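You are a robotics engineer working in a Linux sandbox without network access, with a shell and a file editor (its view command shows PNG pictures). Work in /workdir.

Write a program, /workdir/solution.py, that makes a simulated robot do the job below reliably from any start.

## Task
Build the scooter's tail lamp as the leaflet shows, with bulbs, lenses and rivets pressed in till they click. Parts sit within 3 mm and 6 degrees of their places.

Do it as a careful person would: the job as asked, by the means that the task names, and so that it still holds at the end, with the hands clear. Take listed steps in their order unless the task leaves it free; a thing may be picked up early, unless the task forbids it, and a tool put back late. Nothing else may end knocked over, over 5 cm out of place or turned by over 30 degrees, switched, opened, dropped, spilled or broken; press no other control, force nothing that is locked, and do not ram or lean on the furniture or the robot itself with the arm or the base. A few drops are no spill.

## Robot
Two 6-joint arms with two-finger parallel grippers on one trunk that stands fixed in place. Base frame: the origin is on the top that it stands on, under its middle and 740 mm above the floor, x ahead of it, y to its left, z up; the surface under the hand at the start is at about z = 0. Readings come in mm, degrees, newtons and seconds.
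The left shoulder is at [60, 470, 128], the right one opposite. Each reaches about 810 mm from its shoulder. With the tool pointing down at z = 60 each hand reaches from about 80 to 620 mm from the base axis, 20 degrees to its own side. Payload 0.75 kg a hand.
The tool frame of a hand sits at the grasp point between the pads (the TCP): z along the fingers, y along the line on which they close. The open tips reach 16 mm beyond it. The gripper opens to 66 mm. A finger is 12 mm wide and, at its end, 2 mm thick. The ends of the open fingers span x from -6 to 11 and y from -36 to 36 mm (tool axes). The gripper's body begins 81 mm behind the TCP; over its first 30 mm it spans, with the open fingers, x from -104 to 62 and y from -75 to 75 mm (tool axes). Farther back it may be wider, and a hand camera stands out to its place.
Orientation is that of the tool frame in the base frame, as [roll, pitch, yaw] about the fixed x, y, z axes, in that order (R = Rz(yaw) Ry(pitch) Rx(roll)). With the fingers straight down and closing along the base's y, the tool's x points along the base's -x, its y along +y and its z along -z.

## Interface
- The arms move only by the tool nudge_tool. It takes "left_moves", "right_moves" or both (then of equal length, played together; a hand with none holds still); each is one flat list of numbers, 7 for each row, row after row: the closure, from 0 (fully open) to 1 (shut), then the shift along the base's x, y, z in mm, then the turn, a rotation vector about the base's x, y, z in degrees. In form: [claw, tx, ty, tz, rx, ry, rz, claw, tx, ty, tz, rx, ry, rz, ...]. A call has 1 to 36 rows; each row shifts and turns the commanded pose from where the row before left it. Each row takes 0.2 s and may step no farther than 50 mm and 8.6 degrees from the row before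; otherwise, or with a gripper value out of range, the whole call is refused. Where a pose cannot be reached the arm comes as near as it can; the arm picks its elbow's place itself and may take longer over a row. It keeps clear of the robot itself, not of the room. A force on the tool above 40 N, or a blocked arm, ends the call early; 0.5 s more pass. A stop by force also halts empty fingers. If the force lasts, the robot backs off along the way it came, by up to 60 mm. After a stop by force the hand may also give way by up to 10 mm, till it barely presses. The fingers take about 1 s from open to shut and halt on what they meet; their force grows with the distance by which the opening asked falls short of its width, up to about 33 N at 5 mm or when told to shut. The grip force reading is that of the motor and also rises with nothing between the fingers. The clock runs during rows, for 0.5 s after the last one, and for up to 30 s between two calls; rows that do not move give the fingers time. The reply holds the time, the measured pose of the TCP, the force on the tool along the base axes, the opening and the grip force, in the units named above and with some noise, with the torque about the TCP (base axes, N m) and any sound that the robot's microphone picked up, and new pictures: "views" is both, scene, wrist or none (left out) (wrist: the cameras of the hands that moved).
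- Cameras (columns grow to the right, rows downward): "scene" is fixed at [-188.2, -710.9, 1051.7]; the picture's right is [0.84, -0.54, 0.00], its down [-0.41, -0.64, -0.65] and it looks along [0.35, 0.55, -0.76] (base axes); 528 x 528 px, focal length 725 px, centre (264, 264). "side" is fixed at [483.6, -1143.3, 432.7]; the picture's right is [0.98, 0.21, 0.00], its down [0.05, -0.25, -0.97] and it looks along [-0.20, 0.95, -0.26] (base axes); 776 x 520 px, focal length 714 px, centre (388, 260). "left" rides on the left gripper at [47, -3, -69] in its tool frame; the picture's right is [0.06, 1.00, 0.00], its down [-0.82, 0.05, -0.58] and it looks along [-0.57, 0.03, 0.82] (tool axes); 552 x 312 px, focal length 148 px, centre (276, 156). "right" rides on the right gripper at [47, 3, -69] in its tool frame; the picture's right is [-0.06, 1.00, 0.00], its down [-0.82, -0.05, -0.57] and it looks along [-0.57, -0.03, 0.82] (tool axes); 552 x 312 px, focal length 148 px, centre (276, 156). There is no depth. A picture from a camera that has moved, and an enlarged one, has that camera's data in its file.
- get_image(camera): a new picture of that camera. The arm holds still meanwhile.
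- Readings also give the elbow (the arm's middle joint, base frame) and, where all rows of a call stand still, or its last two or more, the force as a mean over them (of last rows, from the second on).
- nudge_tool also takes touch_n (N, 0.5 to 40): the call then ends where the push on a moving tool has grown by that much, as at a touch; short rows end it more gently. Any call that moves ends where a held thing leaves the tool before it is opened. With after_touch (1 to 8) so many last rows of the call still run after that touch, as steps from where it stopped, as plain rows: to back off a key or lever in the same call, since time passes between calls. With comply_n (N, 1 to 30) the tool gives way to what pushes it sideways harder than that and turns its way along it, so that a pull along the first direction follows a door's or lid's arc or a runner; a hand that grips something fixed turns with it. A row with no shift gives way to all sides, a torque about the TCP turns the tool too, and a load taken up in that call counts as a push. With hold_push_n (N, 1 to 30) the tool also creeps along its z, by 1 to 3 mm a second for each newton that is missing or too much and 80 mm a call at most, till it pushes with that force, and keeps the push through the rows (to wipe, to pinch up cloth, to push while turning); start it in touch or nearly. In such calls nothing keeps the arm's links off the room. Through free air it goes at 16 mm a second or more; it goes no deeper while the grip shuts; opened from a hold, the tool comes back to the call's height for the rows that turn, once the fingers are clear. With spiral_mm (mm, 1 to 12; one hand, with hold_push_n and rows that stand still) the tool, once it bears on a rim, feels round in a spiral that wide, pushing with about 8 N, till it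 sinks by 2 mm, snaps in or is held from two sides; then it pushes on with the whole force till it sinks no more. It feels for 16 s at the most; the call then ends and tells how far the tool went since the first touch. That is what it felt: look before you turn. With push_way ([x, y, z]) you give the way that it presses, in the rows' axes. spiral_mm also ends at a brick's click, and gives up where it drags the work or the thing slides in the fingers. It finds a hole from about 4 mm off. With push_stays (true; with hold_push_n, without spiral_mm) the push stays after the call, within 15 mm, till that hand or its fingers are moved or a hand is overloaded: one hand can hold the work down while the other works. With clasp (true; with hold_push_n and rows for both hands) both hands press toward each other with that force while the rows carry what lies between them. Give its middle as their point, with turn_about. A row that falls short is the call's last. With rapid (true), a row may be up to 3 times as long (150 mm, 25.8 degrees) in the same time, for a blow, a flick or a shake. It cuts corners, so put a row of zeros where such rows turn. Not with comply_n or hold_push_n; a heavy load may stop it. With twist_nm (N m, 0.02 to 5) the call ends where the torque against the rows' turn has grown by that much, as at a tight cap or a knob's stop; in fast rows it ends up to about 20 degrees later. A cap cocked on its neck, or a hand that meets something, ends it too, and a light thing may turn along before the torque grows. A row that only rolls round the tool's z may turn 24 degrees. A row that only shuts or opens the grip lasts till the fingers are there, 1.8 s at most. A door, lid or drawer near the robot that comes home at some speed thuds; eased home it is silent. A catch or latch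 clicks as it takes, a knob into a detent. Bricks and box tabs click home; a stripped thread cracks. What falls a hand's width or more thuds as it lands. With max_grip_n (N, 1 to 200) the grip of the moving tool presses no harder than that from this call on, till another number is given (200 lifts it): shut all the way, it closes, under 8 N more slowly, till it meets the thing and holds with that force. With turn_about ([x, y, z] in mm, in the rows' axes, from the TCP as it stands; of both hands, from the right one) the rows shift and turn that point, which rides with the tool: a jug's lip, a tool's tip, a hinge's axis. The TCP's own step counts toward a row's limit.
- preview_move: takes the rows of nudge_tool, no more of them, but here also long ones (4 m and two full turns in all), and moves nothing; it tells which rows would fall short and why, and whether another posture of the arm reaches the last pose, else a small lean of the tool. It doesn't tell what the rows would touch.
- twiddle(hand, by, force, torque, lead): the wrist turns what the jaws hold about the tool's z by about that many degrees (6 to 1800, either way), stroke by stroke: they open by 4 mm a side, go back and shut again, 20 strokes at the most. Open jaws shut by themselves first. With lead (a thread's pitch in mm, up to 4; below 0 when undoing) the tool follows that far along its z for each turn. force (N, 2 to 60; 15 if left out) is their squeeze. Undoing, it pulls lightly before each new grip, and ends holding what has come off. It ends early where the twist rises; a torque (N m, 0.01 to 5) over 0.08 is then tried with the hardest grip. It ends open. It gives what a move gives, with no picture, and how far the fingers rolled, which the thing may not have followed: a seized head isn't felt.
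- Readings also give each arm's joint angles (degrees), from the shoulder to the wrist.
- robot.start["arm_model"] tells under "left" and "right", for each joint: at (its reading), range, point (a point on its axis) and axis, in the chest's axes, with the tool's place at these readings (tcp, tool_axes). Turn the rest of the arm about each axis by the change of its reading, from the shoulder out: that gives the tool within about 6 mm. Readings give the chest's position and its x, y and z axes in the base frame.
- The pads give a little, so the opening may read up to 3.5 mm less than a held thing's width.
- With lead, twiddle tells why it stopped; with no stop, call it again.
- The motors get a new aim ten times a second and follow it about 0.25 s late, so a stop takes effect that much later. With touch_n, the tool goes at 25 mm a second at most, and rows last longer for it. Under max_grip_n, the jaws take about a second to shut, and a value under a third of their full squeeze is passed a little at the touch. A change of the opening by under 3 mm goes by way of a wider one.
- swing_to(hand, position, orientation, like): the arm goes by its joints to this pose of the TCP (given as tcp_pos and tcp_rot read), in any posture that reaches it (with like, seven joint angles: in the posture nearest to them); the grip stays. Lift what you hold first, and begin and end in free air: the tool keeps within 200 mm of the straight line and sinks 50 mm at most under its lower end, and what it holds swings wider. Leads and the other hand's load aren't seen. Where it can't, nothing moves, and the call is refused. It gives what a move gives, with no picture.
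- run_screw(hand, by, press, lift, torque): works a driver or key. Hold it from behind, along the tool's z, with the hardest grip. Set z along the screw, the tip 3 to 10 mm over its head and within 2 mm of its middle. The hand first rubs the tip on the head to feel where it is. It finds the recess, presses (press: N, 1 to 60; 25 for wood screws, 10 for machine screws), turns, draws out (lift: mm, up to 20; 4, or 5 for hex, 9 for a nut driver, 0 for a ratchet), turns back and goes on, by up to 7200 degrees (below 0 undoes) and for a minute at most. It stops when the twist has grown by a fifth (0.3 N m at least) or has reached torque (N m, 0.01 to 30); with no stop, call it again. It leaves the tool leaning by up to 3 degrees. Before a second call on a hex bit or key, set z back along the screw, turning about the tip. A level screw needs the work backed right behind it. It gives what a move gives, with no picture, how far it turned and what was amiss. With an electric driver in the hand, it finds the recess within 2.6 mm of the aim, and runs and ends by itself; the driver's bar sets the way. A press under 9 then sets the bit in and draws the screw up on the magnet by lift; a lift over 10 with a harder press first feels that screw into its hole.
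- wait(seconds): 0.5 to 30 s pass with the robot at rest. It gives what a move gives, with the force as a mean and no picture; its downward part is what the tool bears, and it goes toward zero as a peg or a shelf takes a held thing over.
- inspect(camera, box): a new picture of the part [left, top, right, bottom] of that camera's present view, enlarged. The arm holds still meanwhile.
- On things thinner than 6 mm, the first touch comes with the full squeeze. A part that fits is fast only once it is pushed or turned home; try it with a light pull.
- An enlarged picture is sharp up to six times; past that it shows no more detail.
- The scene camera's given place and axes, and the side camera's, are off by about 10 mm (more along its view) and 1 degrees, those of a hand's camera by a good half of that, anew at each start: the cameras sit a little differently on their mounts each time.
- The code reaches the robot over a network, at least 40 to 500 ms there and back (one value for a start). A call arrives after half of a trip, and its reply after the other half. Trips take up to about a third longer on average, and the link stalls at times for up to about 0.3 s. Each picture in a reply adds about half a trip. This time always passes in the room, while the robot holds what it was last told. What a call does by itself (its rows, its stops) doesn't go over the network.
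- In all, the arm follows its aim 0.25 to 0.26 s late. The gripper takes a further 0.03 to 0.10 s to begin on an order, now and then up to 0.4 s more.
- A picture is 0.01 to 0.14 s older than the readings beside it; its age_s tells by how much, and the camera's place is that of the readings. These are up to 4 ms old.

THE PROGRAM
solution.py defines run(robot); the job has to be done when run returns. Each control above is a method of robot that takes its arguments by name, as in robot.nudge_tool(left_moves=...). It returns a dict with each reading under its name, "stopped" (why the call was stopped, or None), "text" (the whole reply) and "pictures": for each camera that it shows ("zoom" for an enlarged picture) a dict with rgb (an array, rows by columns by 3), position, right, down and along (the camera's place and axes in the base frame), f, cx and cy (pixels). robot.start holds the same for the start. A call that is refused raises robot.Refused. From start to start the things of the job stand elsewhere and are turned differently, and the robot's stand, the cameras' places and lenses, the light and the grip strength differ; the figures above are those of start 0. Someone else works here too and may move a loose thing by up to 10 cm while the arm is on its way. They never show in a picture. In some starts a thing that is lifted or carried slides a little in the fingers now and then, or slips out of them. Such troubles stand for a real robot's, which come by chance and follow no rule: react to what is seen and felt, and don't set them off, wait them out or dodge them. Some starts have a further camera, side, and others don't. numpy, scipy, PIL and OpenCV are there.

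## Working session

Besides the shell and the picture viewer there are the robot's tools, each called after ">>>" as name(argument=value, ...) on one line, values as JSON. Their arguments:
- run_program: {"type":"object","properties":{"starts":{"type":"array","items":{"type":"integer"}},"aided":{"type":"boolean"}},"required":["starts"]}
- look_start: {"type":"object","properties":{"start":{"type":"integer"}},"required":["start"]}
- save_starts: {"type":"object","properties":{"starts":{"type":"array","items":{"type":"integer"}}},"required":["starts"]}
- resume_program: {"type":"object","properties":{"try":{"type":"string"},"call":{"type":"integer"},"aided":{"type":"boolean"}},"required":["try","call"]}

Start 0 reads:
time_s: 0.0
left_tcp_pos: [285.9, 39.2, 258.8]
left_tcp_rot: [178.8, -0.7, 179.5]
left_ft_force: [-0.1, 0.9, 1.0]
left_wrist_torque: [-0.01, 0.0, -0.03]
left_width: 66.0
left_gripper_force: 0.0
left_joint angles: [62.3, 32.7, 0.0, 35.7, 0.1, 113.0, 61.9]
left_elbow: [158.9, 281.9, 348.0]
right_tcp_pos: [411.3, -303.2, 224.9]
right_tcp_rot: [-179.5, -1.0, -179.8]
right_ft_force: [-0.9, 0.5, -0.8]
right_wrist_torque: [-0.02, 0.0, 0.0]
right_width: 66.0
right_gripper_force: 0.1
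right_joint angles: [25.4, 6.5, 0.0, 82.5, 0.0, 92.2, 25.1]
right_elbow: [144.2, -430.1, 418.9]
chest position: [0.0, -0.1, 128.0]
chest axes: [[1.0, 0.0, 0.0], [0.0, 1.0, 0.0], [0.0, 0.0, 1.0]]
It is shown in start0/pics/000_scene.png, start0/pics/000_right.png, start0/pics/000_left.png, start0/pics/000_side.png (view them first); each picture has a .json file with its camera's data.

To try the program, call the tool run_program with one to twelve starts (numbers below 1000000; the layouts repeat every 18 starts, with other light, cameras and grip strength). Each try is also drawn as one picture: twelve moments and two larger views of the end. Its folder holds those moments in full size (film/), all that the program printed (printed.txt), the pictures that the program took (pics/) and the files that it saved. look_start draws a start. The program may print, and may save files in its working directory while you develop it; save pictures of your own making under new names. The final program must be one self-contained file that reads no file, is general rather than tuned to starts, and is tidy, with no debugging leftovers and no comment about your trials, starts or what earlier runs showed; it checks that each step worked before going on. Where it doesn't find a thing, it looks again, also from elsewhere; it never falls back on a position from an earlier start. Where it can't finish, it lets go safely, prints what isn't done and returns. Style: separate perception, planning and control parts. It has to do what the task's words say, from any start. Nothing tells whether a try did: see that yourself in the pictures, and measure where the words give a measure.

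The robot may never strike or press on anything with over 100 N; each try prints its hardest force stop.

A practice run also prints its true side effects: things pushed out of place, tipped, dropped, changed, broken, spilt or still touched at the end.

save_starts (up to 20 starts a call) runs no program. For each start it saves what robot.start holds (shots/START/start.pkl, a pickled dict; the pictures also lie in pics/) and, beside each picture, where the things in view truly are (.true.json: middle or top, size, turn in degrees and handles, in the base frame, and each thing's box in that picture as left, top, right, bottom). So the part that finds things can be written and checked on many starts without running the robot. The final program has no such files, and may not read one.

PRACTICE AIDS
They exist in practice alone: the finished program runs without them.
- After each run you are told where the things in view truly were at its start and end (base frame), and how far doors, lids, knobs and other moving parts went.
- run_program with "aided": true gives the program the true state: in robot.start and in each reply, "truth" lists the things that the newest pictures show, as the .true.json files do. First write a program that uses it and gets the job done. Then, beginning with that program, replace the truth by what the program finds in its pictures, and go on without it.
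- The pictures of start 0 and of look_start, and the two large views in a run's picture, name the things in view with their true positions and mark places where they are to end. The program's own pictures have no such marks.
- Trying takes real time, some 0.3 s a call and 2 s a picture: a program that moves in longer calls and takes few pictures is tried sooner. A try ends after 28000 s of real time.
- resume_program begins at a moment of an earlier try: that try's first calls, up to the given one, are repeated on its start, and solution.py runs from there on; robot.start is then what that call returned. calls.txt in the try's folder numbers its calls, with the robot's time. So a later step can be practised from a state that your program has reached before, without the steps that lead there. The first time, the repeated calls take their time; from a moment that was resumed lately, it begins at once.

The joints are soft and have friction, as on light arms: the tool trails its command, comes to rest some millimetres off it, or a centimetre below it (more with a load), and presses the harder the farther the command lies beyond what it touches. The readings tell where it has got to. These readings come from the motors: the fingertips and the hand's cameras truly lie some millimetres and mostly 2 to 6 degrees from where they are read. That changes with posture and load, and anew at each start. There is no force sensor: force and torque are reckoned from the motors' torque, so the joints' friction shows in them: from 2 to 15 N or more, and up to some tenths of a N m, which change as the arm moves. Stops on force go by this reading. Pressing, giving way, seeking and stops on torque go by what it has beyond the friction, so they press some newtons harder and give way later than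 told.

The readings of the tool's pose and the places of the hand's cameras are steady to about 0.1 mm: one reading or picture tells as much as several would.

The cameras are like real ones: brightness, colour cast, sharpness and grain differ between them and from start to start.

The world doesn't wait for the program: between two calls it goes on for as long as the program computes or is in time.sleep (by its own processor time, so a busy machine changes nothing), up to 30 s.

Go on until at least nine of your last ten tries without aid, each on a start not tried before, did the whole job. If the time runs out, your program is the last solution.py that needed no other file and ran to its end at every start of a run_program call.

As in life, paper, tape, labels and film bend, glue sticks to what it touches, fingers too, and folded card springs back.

```bash
cd /workdir; ls -laR . | head -50; for f in start0/pics/*.json; do echo $f; cat $f; echo; done; nproc; free -g
```

```text
.:
total 16
drwxr-xr-x  4 agent agent 4096 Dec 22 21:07 .
drwxr-xr-x 22 root  root  4096 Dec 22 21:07 ..
drwxr-xr-x  2 agent agent 4096 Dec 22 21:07 pics
drwxr-xr-x  3 agent agent 4096 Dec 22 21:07 start0

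./pics:
total 8
drwxr-xr-x 2 agent agent 4096 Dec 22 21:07 .
drwxr-xr-x 4 agent agent 4096 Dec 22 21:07 ..

./start0:
total 12
drwxr-xr-x 3 agent agent 4096 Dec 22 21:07 .
drwxr-xr-x 4 agent agent 4096 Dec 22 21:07 ..
drwxr-xr-x 2 agent agent 4096 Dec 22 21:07 pics

./start0/pics:
total 1588
drwxr-xr-x 2 agent agent   4096 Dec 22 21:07 .
drwxr-xr-x 3 agent agent   4096 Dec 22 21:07 ..
-rw-r--r-- 1 agent agent    194 Jan  1  1970 000_left.json
-rw-r--r-- 1 agent agent 260215 Jan  1  1970 000_left.png
-rw-r--r-- 1 agent agent    196 Jan  1  1970 000_right.json
-rw-r--r-- 1 agent agent 240588 Jan  1  1970 000_right.png
-rw-r--r-- 1 agent agent    198 Jan  1  1970 000_scene.json
-rw-r--r-- 1 agent agent 502941 Jan  1  1970 000_scene.png
-rw-r--r-- 1 agent agent    196 Jan  1  1970 000_side.json
-rw-r--r-- 1 agent agent 592688 Jan  1  1970 000_side.png
start0/pics/000_left.json
{"position": [240.3, 34.3, 327.4], "right": [-0.0536, 0.9983, 0.0215], "down": [0.8242, 0.0321, 0.5654], "along": [0.5637, 0.0479, -0.8245], "f": 148.0, "cx": 276.0, "cy": 156.0, "age_s": 0.022}
start0/pics/000_right.json
{"position": [366.7, -300.1, 293.9], "right": [0.0537, 0.9985, -0.0101], "down": [0.8276, -0.0388, 0.56], "along": [0.5588, -0.0385, -0.8285], "f": 148.0, "cx": 276.0, "cy": 156.0, "age_s": 0.035}
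start0/pics/000_scene.json
{"position": [-188.2, -710.9, 1051.7], "right": [0.8415, -0.5402, 0.0], "down": [-0.4085, -0.6364, -0.6543], "along": [0.3534, 0.5506, -0.7563], "f": 725.3, "cx": 264.0, "cy": 264.0, "age_s": 0.019}
start0/pics/000_side.json
{"position": [483.6, -1143.3, 432.7], "right": [0.9786, 0.2059, 0.0], "down": [0.0528, -0.2509, -0.9666], "along": [-0.1991, 0.9458, -0.2564], "f": 714.3, "cx": 388.0, "cy": 260.0, "age_s": 0.048}
2
               total        used        free      shared  buff/cache   available
Mem:               3           0           3           0           0           3
Swap:              0           0           0
```

View /workdir/start0/pics/000_scene.png

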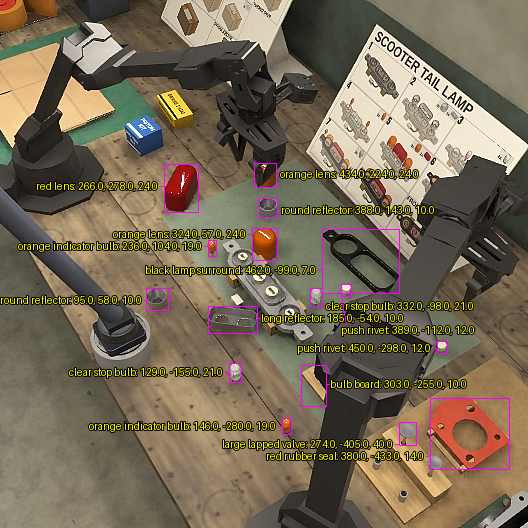

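View /workdir/start0/pics/000_right.png

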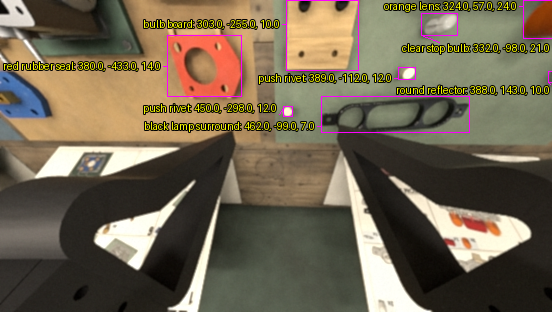

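View /workdir/start0/pics/000_left.png

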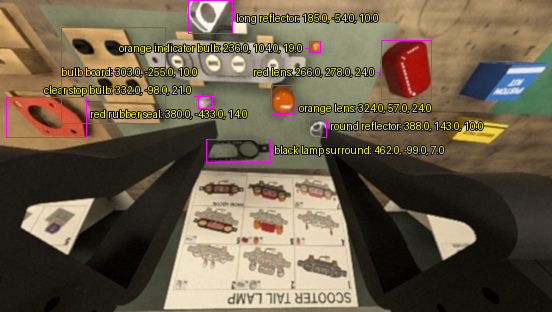

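View /workdir/start0/pics/000_side.png

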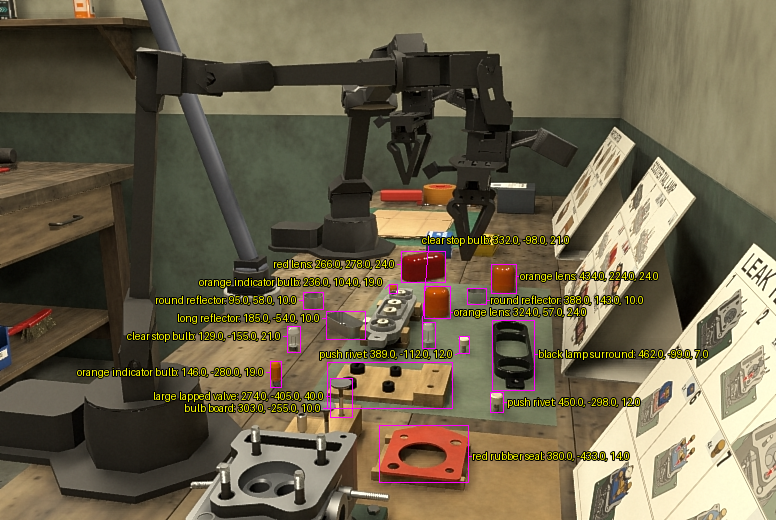

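>>> save_starts(starts=[0,1,2,3,4,5,6,7,8,9,10,11,12,13,14,15,16,17])

```text
shots/0: start.pkl, pics/000_scene.true.json, pics/000_right.true.json, pics/000_left.true.json, pics/000_side.true.json
shots/1: start.pkl, pics/000_scene.true.json, pics/000_right.true.json, pics/000_left.true.json, pics/000_side.true.json
shots/2: start.pkl, pics/000_scene.true.json, pics/000_right.true.json, pics/000_left.true.json, pics/000_side.true.json
shots/3: start.pkl, pics/000_scene.true.json, pics/000_right.true.json, pics/000_left.true.json, pics/000_side.true.json
shots/4: start.pkl, pics/000_scene.true.json, pics/000_right.true.json, pics/000_left.true.json, pics/000_side.true.json
shots/5: start.pkl, pics/000_scene.true.json, pics/000_right.true.json, pics/000_left.true.json, pics/000_side.true.json
shots/6: start.pkl, pics/000_scene.true.json, pics/000_right.true.json, pics/000_left.true.json, pics/000_side.true.json
shots/7: start.pkl, pics/000_scene.true.json, pics/000_right.true.json, pics/000_left.true.json, pics/000_side.true.json
shots/8: start.pkl, pics/000_scene.true.json, pics/000_right.true.json, pics/000_left.true.json, pics/000_side.true.json
shots/9: start.pkl, pics/000_scene.true.json, pics/000_right.true.json, pics/000_left.true.json, pics/000_side.true.json
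shots/10: start.pkl, pics/000_scene.true.json, pics/000_right.true.json, pics/000_left.true.json, pics/000_side.true.json
shots/11: start.pkl, pics/000_scene.true.json, pics/000_right.true.json, pics/000_left.true.json, pics/000_side.true.json
shots/12: start.pkl, pics/000_scene.true.json, pics/000_right.true.json, pics/000_left.true.json, pics/000_side.true.json
shots/13: start.pkl, pics/000_scene.true.json, pics/000_right.true.json, pics/000_left.true.json, pics/000_side.true.json
shots/14: start.pkl, pics/000_scene.true.json, pics/000_right.true.json, pics/000_left.true.json, pics/000_side.true.json
shots/15: start.pkl, pics/000_scene.true.json, pics/000_right.true.json, pics/000_left.true.json, pics/000_side.true.json
shots/16: start.pkl, pics/000_scene.true.json, pics/000_right.true.json, pics/000_left.true.json, pics/000_side.true.json
shots/17: start.pkl, pics/000_scene.true.json, pics/000_right.true.json, pics/000_left.true.json, pics/000_side.true.json
```

```bash
cd /workdir; ls -R shots/0; cat shots/0/pics/000_scene.true.json; echo; python3 -c "
import pickle
d=pickle.load(open('shots/0/start.pkl','rb'))
for k,v in d.items():
    if k=='pictures':
        for c,p in v.items(): print(c,{a:(b if a!='rgb' else b.shape) for a,b in p.items()})
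    else: print(k,v)
"; python3 -V; pip list 2>/dev/null; which gcc g++ cc
```

```text
shots/0:
pics
start.pkl

shots/0/pics:
000_left.json
000_left.png
000_left.true.json
000_right.json
000_right.png
000_right.true.json
000_scene.json
000_scene.png
000_scene.true.json
000_side.json
000_side.png
000_side.true.json
{"time_s": 0.0, "things": [{"name": "long reflector", "centre": [185.0, -54.0, 10.0], "size": [84.0, 36.0, 20.0], "yaw": 137.0, "tilt": 0, "foot_top_z": [0.0, 20.0], "box": [208, 306, 257, 333]}, {"name": "round reflector", "centre": [95.0, 58.0, 10.0], "size": [36.0, 36.0, 20.0], "yaw": 16.0, "tilt": 0, "foot_top_z": [0.0, 20.0], "box": [146, 288, 168, 310]}, {"name": "round reflector", "centre": [388.0, 143.0, 10.0], "size": [36.0, 36.0, 20.0], "yaw": -45.0, "tilt": 0, "foot_top_z": [0.0, 20.0], "box": [259, 198, 277, 217]}, {"name": "black lamp surround", "centre": [462.0, -99.0, 7.0], "size": [261.0, 57.0, 14.0], "yaw": -86.0, "tilt": 0, "foot_top_z": [0.0, 14.0], "box": [322, 229, 399, 293]}, {"name": "clear stop bulb", "centre": [129.0, -155.0, 21.0], "size": [20.0, 20.0, 41.0], "yaw": -7.0, "tilt": 0, "foot_top_z": [0.0, 41.0], "box": [229, 363, 241, 382]}, {"name": "clear stop bulb", "centre": [332.0, -98.0, 21.0], "size": [20.0, 20.0, 41.0], "yaw": 94.0, "tilt": 0, "foot_top_z": [0.0, 41.0], "box": [310, 288, 322, 306]}, {"name": "orange indicator bulb", "centre": [236.0, 104.0, 19.0], "size": [15.0, 15.0, 37.0], "yaw": -123.0, "tilt": 0, "foot_top_z": [0.0, 37.0], "box": [208, 240, 216, 256]}, {"name": "orange indicator bulb", "centre": [146.0, -280.0, 19.0], "size": [15.0, 15.0, 37.0], "yaw": -5.0, "tilt": 0, "foot_top_z": [0.0, 37.0], "box": [282, 418, 291, 434]}, {"name": "red lens", "centre": [266.0, 278.0, 24.0], "size": [94.0, 46.0, 48.0], "yaw":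 -140.0, "tilt": 0, "foot_top_z": [0.0, 49.0], "box": [164, 164, 198, 212]}, {"name": "orange lens", "centre": [324.0, 57.0, 24.0], "size": [46.0, 46.0, 48.0], "yaw": 53.0, "tilt": 0, "foot_top_z": [0.0, 49.0], "box": [252, 228, 277, 260]}, {"name": "orange lens", "centre": [434.0, 224.0, 24.0], "size": [46.0, 46.0, 48.0], "yaw": -140.0, "tilt": 0, "foot_top_z": [0.0, 49.0], "box": [254, 163, 276, 187]}, {"name": "push rivet", "centre": [389.0, -112.0, 12.0], "size": [16.0, 16.0, 24.0], "yaw": -4.0, "tilt": 0, "foot_top_z": [0.0, 24.0], "box": [341, 284, 351, 296]}, {"name": "push rivet", "centre": [450.0, -298.0, 12.0], "size": [16.0, 16.0, 24.0], "yaw": -175.0, "tilt": 0, "foot_top_z": [0.0, 24.0], "box": [437, 341, 447, 353]}, {"name": "large lapped valve", "centre": [274.0, -405.0, 40.0], "size": [25.0, 25.0, 68.0], "yaw": -90.0, "tilt": 0, "foot_top_z": [6.0, 74.0], "box": [399, 422, 416, 445]}, {"name": "bulb board", "centre": [303.0, -255.0, 10.0], "size": [96.0, 157.0, 19.0], "yaw": -90.0, "tilt": 0, "foot_top_z": [0.0, 19.0], "box": [301, 365, 326, 406]}, {"name": "red rubber seal", "centre": [380.0, -433.0, 14.0], "size": [108.0, 87.0, 3.0], "yaw": -90.0, "tilt": 0, "foot_top_z": [12.0, 15.0], "box": [430, 398, 509, 469]}]}
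stopped None
text time_s: 0.0
left_tcp_pos: [285.9, 39.2, 258.8]
left_tcp_rot: [178.8, -0.7, 179.5]
left_ft_force: [-0.1, 0.9, 1.0]
left_wrist_torque: [-0.01, 0.0, -0.03]
left_width: 66.0
left_gripper_force: 0.0
left_joint angles: [62.3, 32.7, 0.0, 35.7, 0.1, 113.0, 61.9]
left_elbow: [158.9, 281.9, 348.0]
right_tcp_pos: [411.3, -303.2, 224.9]
right_tcp_rot: [-179.5, -1.0, -179.8]
right_ft_force: [-0.9, 0.5, -0.8]
right_wrist_torque: [-0.02, 0.0, 0.0]
right_width: 66.0
right_gripper_force: 0.1
right_joint angles: [25.4, 6.5, 0.0, 82.5, 0.0, 92.2, 25.1]
right_elbow: [144.2, -430.1, 418.9]
chest position: [0.0, -0.1, 128.0]
chest axes: [[1.0, 0.0, 0.0], [0.0, 1.0, 0.0], [0.0, 0.0, 1.0]]
time_s 0.0
left_tcp_pos [285.9, 39.2, 258.8]
left_tcp_rot [178.8, -0.7, 179.5]
left_ft_force [-0.1, 0.9, 1.0]
left_wrist_torque [-0.01, 0.0, -0.03]
left_width 66.0
left_gripper_force 0.0
left_joint angles [62.3, 32.7, 0.0, 35.7, 0.1, 113.0, 61.9]
left_elbow [158.9, 281.9, 348.0]
right_tcp_pos [411.3, -303.2, 224.9]
right_tcp_rot [-179.5, -1.0, -179.8]
right_ft_force [-0.9, 0.5, -0.8]
right_wrist_torque [-0.02, 0.0, 0.0]
right_width 66.0
right_gripper_force 0.1
right_joint angles [25.4, 6.5, 0.0, 82.5, 0.0, 92.2, 25.1]
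right_elbow [144.2, -430.1, 418.9]
chest position [0.0, -0.1, 128.0]
chest axes [[1.0, 0.0, 0.0], [0.0, 1.0, 0.0], [0.0, 0.0, 1.0]]
scene {'position': array([-188.2, -710.9, 1051.7]), 'right': array([ 0.8415, -0.5402,  0.    ]), 'down': array([-0.4085, -0.6364, -0.6543]), 'along': array([ 0.3534,  0.5506, -0.7563]), 'f': 725.3, 'cx': 264.0, 'cy': 264.0, 'age_s': 0.019, 'rgb': (528, 528, 3)}
right {'position': array([ 366.7, -300.1,  293.9]), 'right': array([ 0.0537,  0.9985, -0.0101]), 'down': array([ 0.8276, -0.0388,  0.56  ]), 'along': array([ 0.5588, -0.0385, -0.8285]), 'f': 148.0, 'cx': 276.0, 'cy': 156.0, 'age_s': 0.035, 'rgb': (312, 552, 3)}
left {'position': array([240.3,  34.3, 327.4]), 'right': array([-0.0536,  0.9983,  0.0215]), 'down': array([0.8242, 0.0321, 0.5654]), 'along': array([ 0.5637,  0.0479, -0.8245]), 'f': 148.0, 'cx': 276.0, 'cy': 156.0, 'age_s': 0.022, 'rgb': (312, 552, 3)}
side {'position': array([  483.6, -1143.3,   432.7]), 'right': array([0.9786, 0.2059, 0.    ]), 'down': array([ 0.0528, -0.2509, -0.9666]), 'along': array([-0.1991,  0.9458, -0.2564]), 'f': 714.3, 'cx': 388.0, 'cy': 260.0, 'age_s': 0.048, 'rgb': (520, 776, 3)}
arm_model {'left': {'at': [62.32, 32.74, 0.0, 35.69, 0.1, 112.96, 61.85], 'range': [[-175.0, 175.0], [-104.0, 70.0], [0.0, 0.0], [2.0, 178.0], [-175.0, 175.0], [-105.0, 126.0], [-175.0, 175.0]], 'point': [[60.0, 470.0, -48.0], [60.0, 470.0, 0.0], [60.0, 470.0, 0.0], [158.6, 282.0, 220.2], [245.1, 117.3, 293.7], [288.3, 34.9, 330.5], [286.9, 37.1, 225.7]], 'axis': [[0.0, 0.0, -1.0], [0.8855, 0.4646, 0.0], [0.0, 0.0, 0.0], [0.8855, 0.4646, 0.0], [-0.4321, 0.8235, -0.3676], [0.8858, 0.464, -0.0016], [0.0127, -0.0208, 0.9997]], 'slides': [False, False, False, False, False, False, False], 'tcp': [285.8, 39.1, 130.8], 'tool_axes':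 [[-0.9999, 0.0079, 0.0121], [0.0081, 0.9998, 0.0207], [-0.0119, 0.0208, -0.9997]]}, 'right': {'at': [25.4, 6.5, 0.0, 82.5, 0.0, 92.19, 25.14], 'range': [[-175.0, 175.0], [-104.0, 70.0], [0.0, 0.0], [2.0, 178.0], [-175.0, 175.0], [-105.0, 126.0], [-175.0, 175.0]], 'point': [[60.0, -470.0, -48.0], [60.0, -470.0, 0.0], [60.0, -470.0, 0.0], [144.1, -430.1, 291.4], [324.7, -344.3, 294.9], [415.1, -301.4, 296.7], [413.1, -302.3, 191.9]], 'axis': [[0.0, 0.0, 1.0], [-0.429, 0.9033, 0.0], [0.0, 0.0, 0.0], [-0.429, 0.9033, 0.0], [0.9032, 0.4289, 0.0176], [-0.429, 0.9033, 0.0], [-0.0187, -0.0089, -0.9998]], 'slides': [False, False, False, False, False, False, False], 'tcp': [411.4, -303.2, 96.9], 'tool_axes': [[-0.9998, -0.0036, 0.0179], [-0.0038, 1.0, -0.0088], [-0.0179, -0.0089, -0.9998]]}}
Python 3.13.15which: no gcc in (/usr/local/sbin:/usr/local/bin:/usr/sbin:/usr/bin:/sbin:/bin)
which: no g++ in (/usr/local/sbin:/usr/local/bin:/usr/sbin:/usr/bin:/sbin:/bin)
which: no cc in (/usr/local/sbin:/usr/local/bin:/usr/sbin:/usr/bin:/sbin:/bin)
```

```bash
cd /workdir; python3 -c "
import pkgutil;print([m.name for m in pkgutil.iter_modules() if 'site-packages' in str(m.module_finder)])
import cv2,scipy,numpy;print(cv2.__version__,scipy.__version__,numpy.__version__)
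"; lscpu | head -30; mkdir -p v; cat > mk.py <<'E'
import pickle,numpy as np,cv2
from PIL import Image
for g in range(3):
    ims=[pickle.load(open(f'shots/{s}/start.pkl','rb'))['pictures']['scene']['rgb'] for s in range(g*6,g*6+6)]
    print([i.shape for i in ims])
    ims=[cv2.resize(i,(528,528)) for i in ims]
    Image.fromarray(np.vstack([np.hstack(ims[:3]),np.hstack(ims[3:])])).save(f'v/sc{g}.png')
for s in range(18):
    d=pickle.load(open(f'shots/{s}/start.pkl','rb'))
    print(s,d['left_tcp_pos'],d['right_tcp_pos'],d['chest position'],[(c,p['rgb'].shape[:2],p['f'],p['position'].tolist()) for c,p in d['pictures'].items() if c in('scene','side')],d['pictures']['left']['f'],d['pictures']['right']['f'])
E
python3 mk.py
```

```text
['OpenGL', 'PIL', 'absl', 'etils', 'fsspec', 'glfw', 'importlib_resources', 'mujoco', 'numpy', 'scipy', 'typing_extensions', 'zipp']
4.12.0 1.16.1 2.3.5
[(528, 528, 3), (528, 528, 3), (528, 528, 3), (528, 528, 3), (528, 528, 3), (528, 528, 3)]
[(528, 528, 3), (528, 528, 3), (528, 528, 3), (528, 528, 3), (528, 528, 3), (528, 528, 3)]
[(528, 528, 3), (528, 528, 3), (528, 528, 3), (528, 528, 3), (528, 528, 3), (528, 528, 3)]
0 [285.9, 39.2, 258.8] [411.3, -303.2, 224.9] [0.0, -0.1, 128.0] [('scene', (528, 528), 725.3, [-188.2, -710.9, 1051.7]), ('side', (520, 776), 714.3, [483.6, -1143.3, 432.7])] 148.0 148.0
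1 [343.2, 82.4, 251.8] [360.1, -307.6, 283.4] [0.1, 0.1, 128.0] [('scene', (528, 528), 688.2, [-305.4, -518.8, 656.4]), ('side', (520, 776), 642.4, [156.1, -869.3, 321.3])] 148.0 148.0
2 [316.1, 157.8, 224.8] [312.4, -162.7, 224.6] [-0.0, 0.1, 128.1] [('scene', (528, 528), 725.3, [-191.1, -571.0, 1136.7]), ('side', (520, 776), 714.3, [-444.0, 971.1, 567.6])] 148.0 148.0
3 [334.0, 111.9, 224.1] [313.3, -160.8, 224.5] [0.0, 0.2, 128.0] [('scene', (528, 528), 725.3, [-445.3, 746.1, 823.2]), ('side', (520, 776), 714.3, [-136.1, -828.5, 417.9])] 148.0 148.0
4 [387.2, 246.4, 224.8] [343.0, -76.0, 223.7] [0.1, 0.2, 127.9] [('scene', (528, 528), 725.3, [-460.5, -677.3, 907.3]), ('side', (520, 776), 630.1, [187.5, -792.3, 339.2])] 148.0 148.0
5 [286.9, 16.2, 222.2] [330.1, -256.1, 226.0] [-0.1, -0.0, 128.1] [('scene', (528, 528), 586.6, [-17.8, -463.1, 857.3]), ('side', (520, 776), 707.3, [185.5, 898.1, 357.2])] 148.0 148.0
6 [286.6, 21.6, 222.6] [317.0, -272.5, 276.0] [0.0, -0.1, 128.1] [('scene', (528, 528), 725.3, [-217.8, 768.2, 947.3]), ('side', (520, 776), 714.3, [-322.9, 576.5, 350.3])] 148.0 148.0
7 [339.3, 98.3, 223.7] [363.7, -204.2, 224.4] [0.1, 0.3, 128.0] [('scene', (528, 528), 509.7, [-44.3, -523.8, 847.5]), ('side', (520, 776), 702.7, [-311.3, 649.3, 547.3])] 148.0 148.0
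8 [326.3, 135.4, 224.1] [293.5, -197.4, 291.3] [-0.1, -0.0, 128.0] [('scene', (528, 528), 725.3, [-283.1, 554.8, 1081.6]), ('side', (520, 776), 714.3, [104.4, 774.9, 329.8])] 148.0 148.0
9 [350.4, 39.5, 223.0] [379.5, -276.6, 256.2] [0.0, -0.1, 127.9] [('scene', (528, 528), 646.4, [579.1, 655.3, 626.6]), ('side', (520, 776), 670.4, [116.7, -884.6, 330.8])] 148.0 148.0
10 [337.4, 101.8, 223.6] [310.1, -167.7, 224.8] [0.0, -0.0, 127.8] [('scene', (528, 528), 486.7, [-123.3, -490.4, 895.6]), ('side', (520, 776), 714.3, [-629.7, -847.8, 670.4])] 148.0 148.0
11 [343.9, 79.2, 223.0] [312.7, -162.4, 224.8] [0.0, -0.2, 127.9] [('scene', (528, 528), 709.6, [-437.7, -852.8, 790.9]), ('side', (520, 776), 714.3, [381.8, -1200.8, 482.4])] 148.0 148.0
12 [350.6, 36.6, 223.1] [428.0, -359.9, 225.2] [-0.1, 0.1, 127.9] [('scene', (528, 528), 572.4, [608.3, 547.9, 591.9]), ('side', (520, 776), 672.4, [-300.1, -601.7, 512.6])] 148.0 148.0
13 [338.4, 101.8, 260.9] [310.0, -166.9, 224.5] [0.0, 0.0, 128.0] [('scene', (528, 528), 577.5, [-56.4, -460.0, 884.3]), ('side', (520, 776), 643.4, [268.6, 808.1, 401.8])] 148.0 148.0
14 [341.6, 89.8, 253.8] [357.6, -215.1, 225.1] [0.0, -0.0, 128.0] [('scene', (528, 528), 642.6, [-235.5, -534.9, 580.4]), ('side', (520, 776), 714.3, [-3.4, 1042.5, 615.5])] 148.0 148.0
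15 [333.6, 115.9, 224.1] [285.9, -208.5, 276.6] [-0.0, -0.0, 128.1] [('scene', (528, 528), 535.5, [229.0, -738.4, 758.7]), ('side', (520, 776), 714.3, [-608.2, -1292.2, 832.1])] 148.0 148.0
16 [343.8, 78.8, 223.1] [337.9, -245.9, 254.7] [0.1, -0.0, 128.0] [('scene', (528, 528), 696.8, [446.3, -1030.1, 888.4]), ('side', (520, 776), 714.3, [-557.6, -937.4, 581.7])] 148.0 148.0
17 [335.2, 108.9, 223.7] [321.6, -144.1, 274.6] [-0.1, -0.1, 128.1] [('scene', (528, 528), 507.5, [211.8, -667.7, 627.3]), ('side', (520, 776), 714.3, [94.0, 759.0, 419.6])] 148.0 148.0bash: lscpu: command not found
```

View /workdir/v/sc0.png

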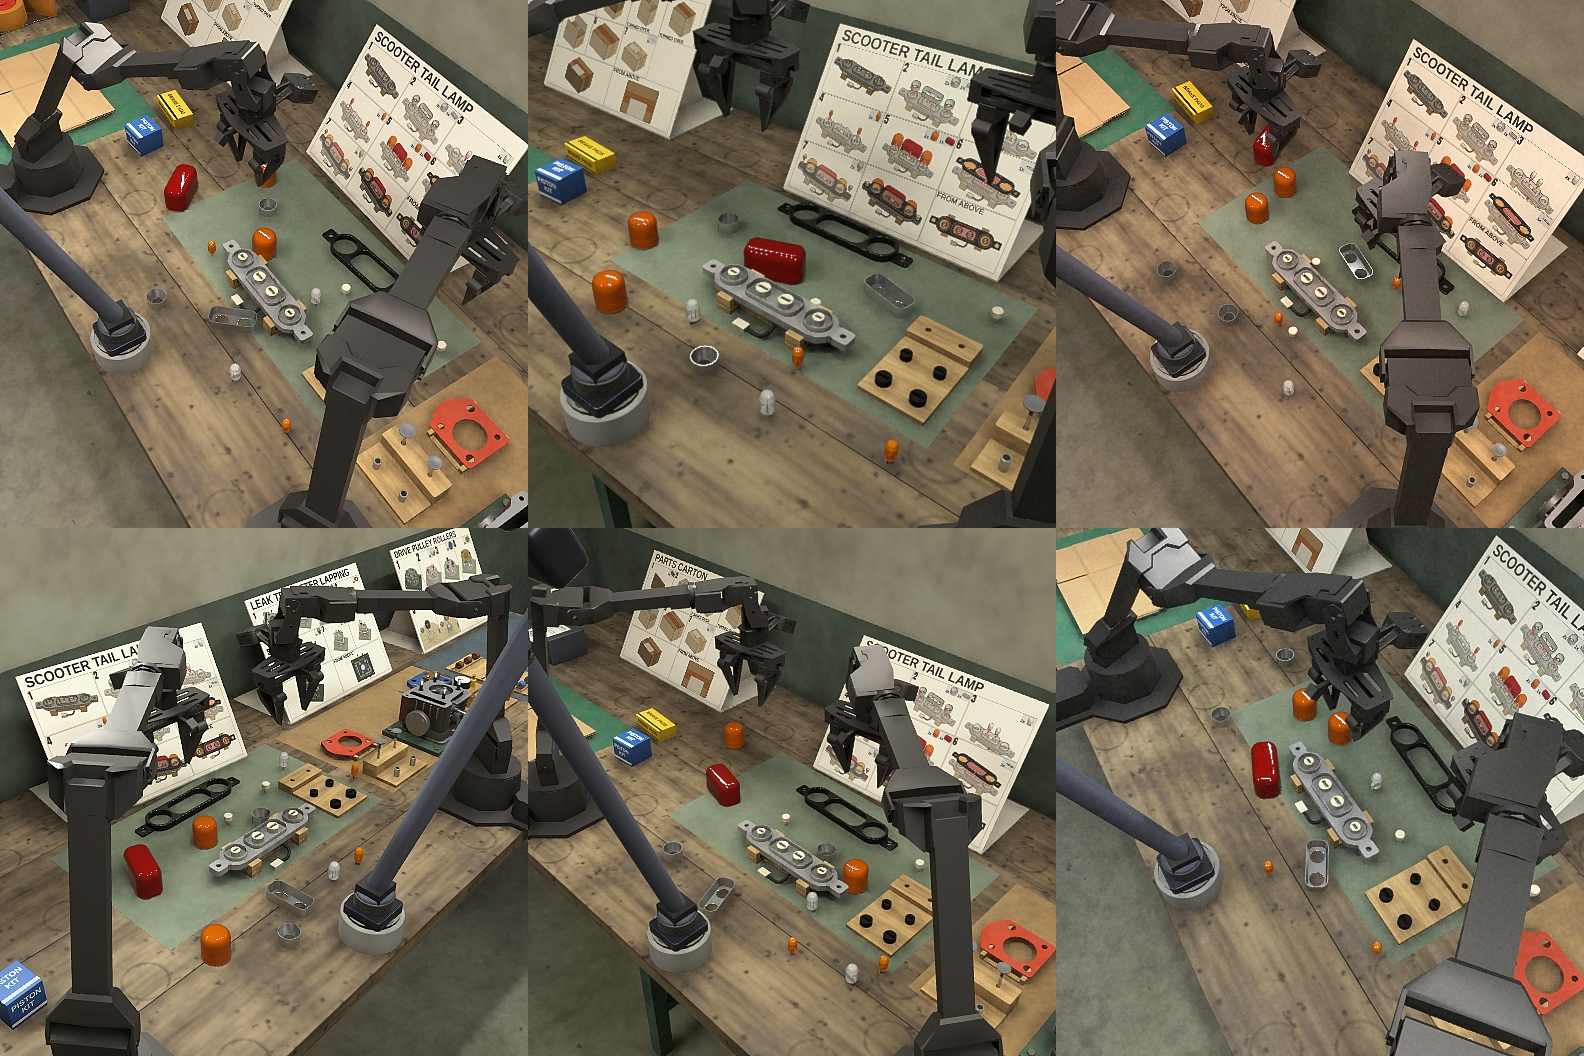

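View /workdir/v/sc1.png

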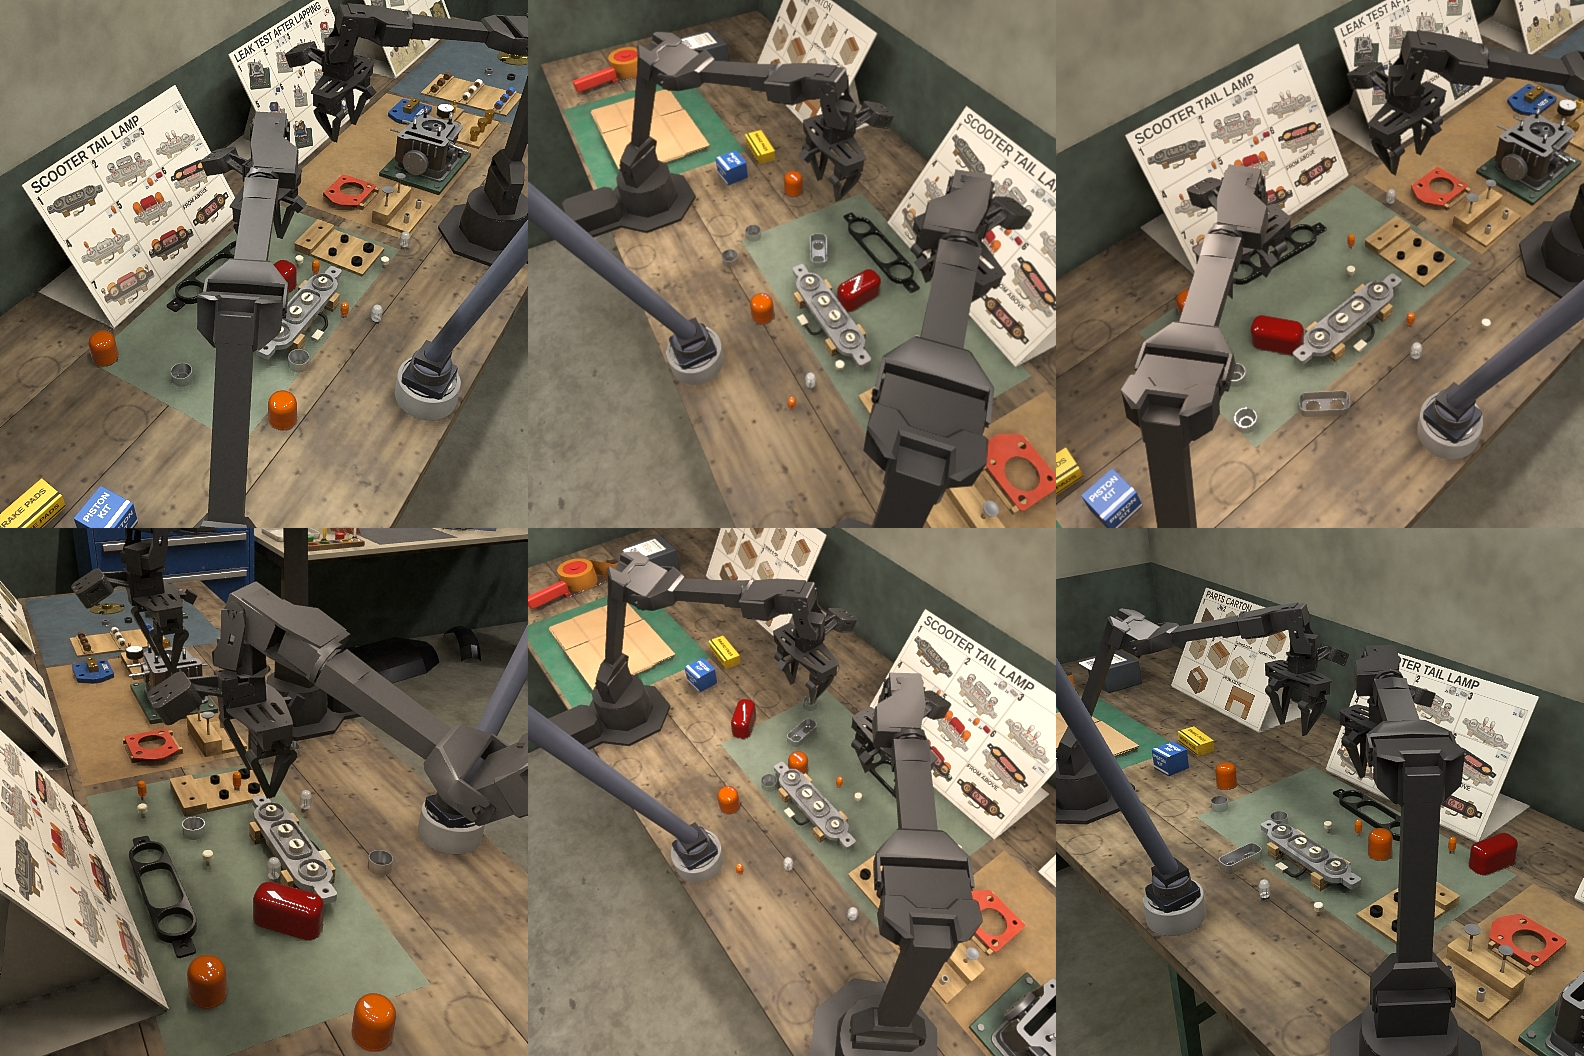

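View /workdir/v/sc2.png

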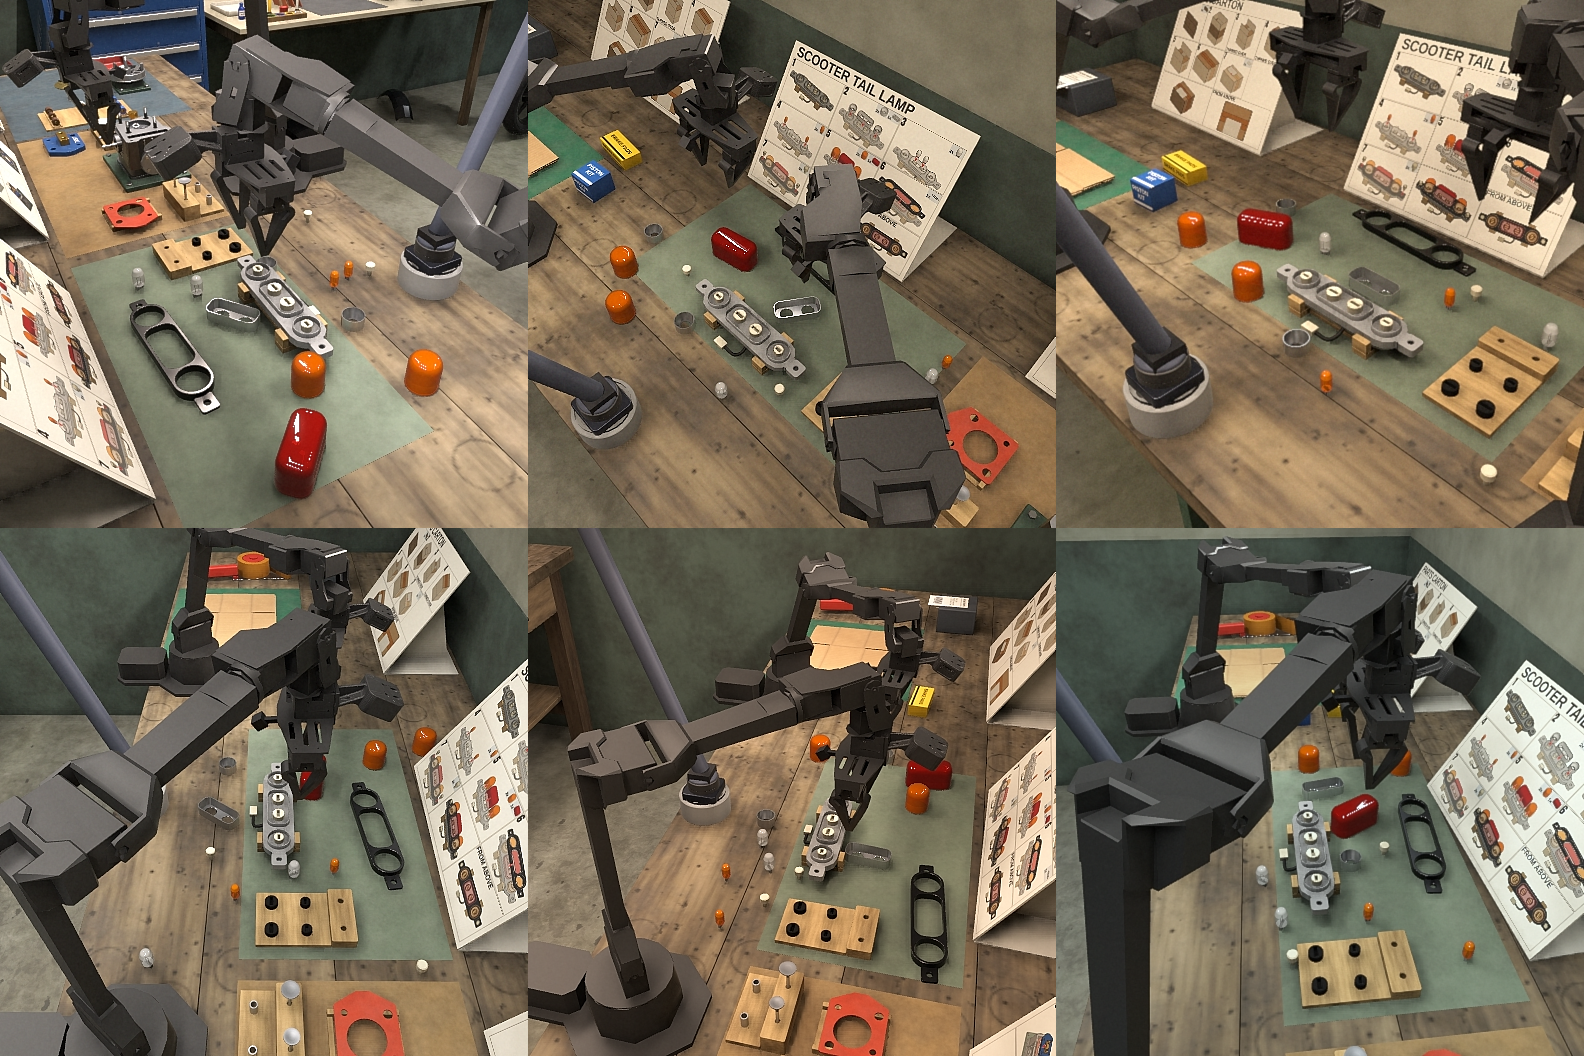

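```bash
cd /workdir; cat > tr.py <<'E'
import json,glob
def truth(s):
    out={}
    for f in glob.glob(f'shots/{s}/pics/*.true.json'):
        for t in json.load(open(f))['things']:
            k=(t['name'],tuple(t.get('centre',t.get('top',[0]))))
            out[k]=t
    return [out[k] for k in sorted(out)]
if __name__=='__main__':
  for s in range(18):
    print(s,'; '.join(f"{''.join(w[:3] for w in t['name'].split())} {int(t['centre'][0])},{int(t['centre'][1])}@{int(t['yaw'])}"+(f" T{t['tilt']}" if t['tilt'] else '') for t in truth(s)))
E
python3 tr.py
```

```text
0 blalamsur 462,-99@-86; bulboa 303,-255@-90; clestobul 129,-155@-7; clestobul 332,-98@94; larlapval 274,-405@-90; lonref 185,-54@137; oraindbul 146,-280@-5; oraindbul 236,104@-123; oralen 324,57@53; oralen 434,224@-140; pusriv 389,-112@-4; pusriv 450,-298@-175; redlen 266,278@-140; redrubsea 380,-433@-90; rouref 95,58@16; rouref 388,143@-45
1 blalamsur 493,6@90; bulboa 304,-255@-90; clestobul 120,-148@-143; clestobul 181,38@-15; larlapval 274,-405@-90; lonref 397,-145@-105; oraindbul 156,-300@131; oraindbul 205,-128@-138; oralen 136,160@-66; oralen 270,240@-57; pusriv 305,-80@46; pusriv 456,-287@-27; redlen 343,26@-68; rouref 131,-33@60; rouref 385,161@-62; smalapval 274,-465@-90
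2 blalamsur 464,-64@91; bulboa 303,-255@-90; clestobul 107,-159@79; clestobul 445,-242@-115; holdow 225,-405@-90; larlapval 274,-405@-90; lonref 368,-38@77; oraindbul 178,-44@-73; oraindbul 391,-125@56; oralen 303,182@-160; oralen 388,198@-33; pusriv 182,-79@65; pusriv 309,8@52; redlen 432,303@-155; rouref 86,176@-90; rouref 117,26@-58
3 blalamsur 465,-40@-90; bulboa 303,-255@-90; clestobul 119,-57@83; clestobul 423,-273@-53; holdow 225,-405@-90; larlapval 274,-405@-90; lonref 137,37@3; oraindbul 115,-123@24; oraindbul 290,-346@-34; oralen 143,200@-163; oralen 360,18@-10; pusriv 366,-48@28; pusriv 389,-178@139; redlen 357,165@159; rouref 82,102@162; rouref 329,-100@33
4 blalamsur 449,38@-92; bulboa 303,-205@-90; clestobul 142,-240@-95; clestobul 212,-91@-87; larlapval 274,-355@-90; lonref 111,38@20; oraindbul 119,-135@-173; oraindbul 193,-261@145; oralen 314,-102@-21; oralen 474,396@-49; pusriv 346,103@35; pusriv 424,-162@-112; redlen 328,269@74; rouref 131,187@-24; rouref 332,-17@131; tailamlea 632,-6@-88
5 blalamsur 453,-5@-95; bulboa 304,-205@-90; clestobul 350,4@-179; clestobul 486,-167@87; larlapval 274,-355@-90; lonref 183,-81@-121; oraindbul 113,-51@172; oraindbul 190,-245@100; oralen 330,223@71; oralen 358,139@-114; pusriv 326,-105@142; pusriv 450,-289@-40; redlen 196,123@67; rouref 181,283@70; rouref 362,364@-90; smalapval 274,-415@-90
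6 blalamsur 474,-64@-95; bulboa 304,-255@-90; clestobul 146,-110@173; clestobul 195,-332@-107; larlapval 274,-405@-90; lonref 484,-259@104; oraindbul 201,-89@52; oraindbul 306,-163@-94; oralen 174,165@-123; oralen 507,220@52; pusriv 202,-255@-86; pusriv 346,-168@127; redlen 346,-82@84; rouref 211,54@-28; rouref 361,186@61; smalapval 274,-465@-90
7 blalamsur 456,65@-89; bulboa 303,-255@-90; clestobul 162,-147@49; clestobul 372,-175@89; larlapval 274,-405@-90; lonref 334,123@-119; oraindbul 112,-169@-130; oraindbul 413,-324@106; oralen 154,36@30; oralen 385,336@158; pusriv 224,-145@1; pusriv 426,-185@-143; redlen 347,-18@-174; rouref 154,197@-132; rouref 230,241@-143; tailamlea 611,-88@-91
8 blalamsur 492,-58@-96; bulboa 303,-255@-90; clestobul 132,-72@50; clestobul 426,-335@86; holdow 225,-405@-90; larlapval 274,-405@-90; lonref 175,111@-132; oraindbul 185,-119@5; oraindbul 397,-184@-177; oralen 392,211@-119; oralen 494,146@-2; pusriv 84,-209@100; pusriv 345,-129@-31; redlen 329,76@33; rouref 244,225@-149; rouref 324,180@100
9 blalamsur 465,-40@-90; bulboa 304,-249@-91; clestobul 188,-145@-152; clestobul 306,-3@-89; larlapval 274,-405@-90; lonref 160,-327@-4; oraindbul 278,-235@143; oraindbul 435,-279@65; oralen 302,277@146; oralen 458,155@-138; pusriv 384,-71@134; pusriv 447,-226@15; redlen 321,81@137; redrubsea 380,-433@-90; rouref 146,29@-158; rouref 381,-154@-21
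10 blalamsur 463,-83@-92; bulboa 303,-255@-90; clestobul 137,-124@36; clestobul 173,-280@177; holdow 225,-405@-90; larlapval 274,-405@-90; lonref 377,149@12; oraindbul 52,-76@142; oraindbul 350,-27@139; oralen 123,80@156; oralen 305,69@11; pusriv 359,-81@-48; pusriv 438,-300@140; redlen 282,264@-137; rouref 225,72@-17; rouref 455,218@-99
11 blalamsur 475,-10@-94; bulboa 303,-255@-90; clestobul 140,-65@-19; clestobul 380,-190@34; holdow 225,-405@-90; larlapval 274,-405@-90; lonref 173,50@0; oraindbul 401,-34@36; oraindbul 490,-198@139; oralen 327,312@18; oralen 388,-105@73; pusriv 181,-161@-45; pusriv 363,14@-49; redlen 522,-269@169; rouref 256,238@115; rouref 310,105@13
12 blalamsur 443,-46@94; clestobul 359,-147@-1; clestobul 436,-211@-158; larlapval 274,-405@-90; lonref 332,-66@128; oraindbul 115,-70@106; oraindbul 151,-58@83; oralen 161,173@65; oralen 301,103@18; pusriv 75,-62@-125; pusriv 78,-261@88; redlen 372,203@44; redrubsea 380,-433@-90; rouref 174,29@-46; rouref 227,-154@-172; seares 377,-443@-90
13 blalamsur 470,-23@-95; bulboa 303,-255@-90; clestobul 153,-96@-38; clestobul 417,-321@17; holdow 225,-405@-90; larlapval 274,-405@-90; lonref 358,-67@-34; oraindbul 425,-209@-30; oraindbul 458,-323@-13; oralen 131,155@175; oralen 196,237@-84; pusriv 223,-160@-39; pusriv 270,140@-9; redlen 366,113@101; rouref 195,54@-68; rouref 284,263@93
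14 blalamsur 494,27@-94; bulboa 304,-255@-90; clestobul 368,102@112; clestobul 411,-272@-179; larlapval 274,-405@-90; lonref 346,-22@-90; oraindbul 147,-120@83; oraindbul 389,-128@-101; oralen 213,112@-114; oralen 243,296@-8; pusriv 172,-334@-135; pusriv 432,-145@-63; redlen 330,207@115; redrubsea 380,-433@-90; rouref 177,-33@-80; rouref 416,250@66
15 blalamsur 443,-66@98; bulboa 304,-255@-90; clestobul 65,-334@144; clestobul 288,-170@-161; holdow 225,-405@-90; larlapval 274,-405@-90; lonref 150,-29@-36; oraindbul 191,-215@-111; oraindbul 358,-160@-118; oralen 467,130@9; oralen 579,174@107; pusriv 144,-130@-180; pusriv 471,-342@73; redlen 334,64@-100; rouref 160,105@145; rouref 302,167@19
16 blalamsur 461,-195@96; bulboa 303,-255@-90; clestobul 142,-81@60; clestobul 172,-142@-49; larlapval 274,-405@-90; lonref 340,-71@-4; oraindbul 104,-182@95; oraindbul 129,-290@84; oralen 183,242@155; oralen 412,109@91; pusriv 188,-228@81; pusriv 229,-150@42; redlen 426,197@10; rouref 129,-11@139; rouref 326,260@-18; smalapval 274,-465@-90
17 blalamsur 463,1@-95; bulboa 304,-255@-90; clestobul 179,-81@-40; clestobul 205,-169@-114; larlapval 274,-405@-90; lonref 305,158@-170; oraindbul 336,-170@7; oraindbul 462,-252@-130; oralen 284,251@82; oralen 478,221@-45; pusriv 217,-234@-18; pusriv 390,-31@101; redlen 352,53@-150; rouref 147,161@62; rouref 328,-51@54; tailamlea 630,-49@-86
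```

```bash
cd /workdir; cat > solution.py <<'E'
import numpy as np
def run(robot):
    r=robot.nudge_tool(left_moves=[0,-10,40,5,0,0,0]*7,right_moves=[0,-20,-30,0,0,0,0]*7,views='both')
    print(r['text'])
    def ins(c,b):
        r=robot.inspect(camera=c,box=b); p=r['pictures']['zoom']
        print(r['text'], {k:(v if k!='rgb' else v.shape) for k,v in p.items()}, list(r.keys()))
    ins('scene',[250,15,528,293])
    for b in ([290,35,390,135],[360,60,460,160],[425,85,525,185],[265,95,365,195],[335,110,435,210],[405,135,505,235],[250,130,350,230],[320,150,420,250],[390,185,490,285]):
        ins('scene',b)
    ins('scene',[165,220,335,390])
    ins('scene',[165,240,253,328])
    ins('scene',[245,285,333,373])
    ins('scene',[135,290,223,378])
    ins('scene',[200,360,288,448])
    ins('scene',[245,180,395,330])
    print(r.get('truth'))
E
```

```text
(no output)
```

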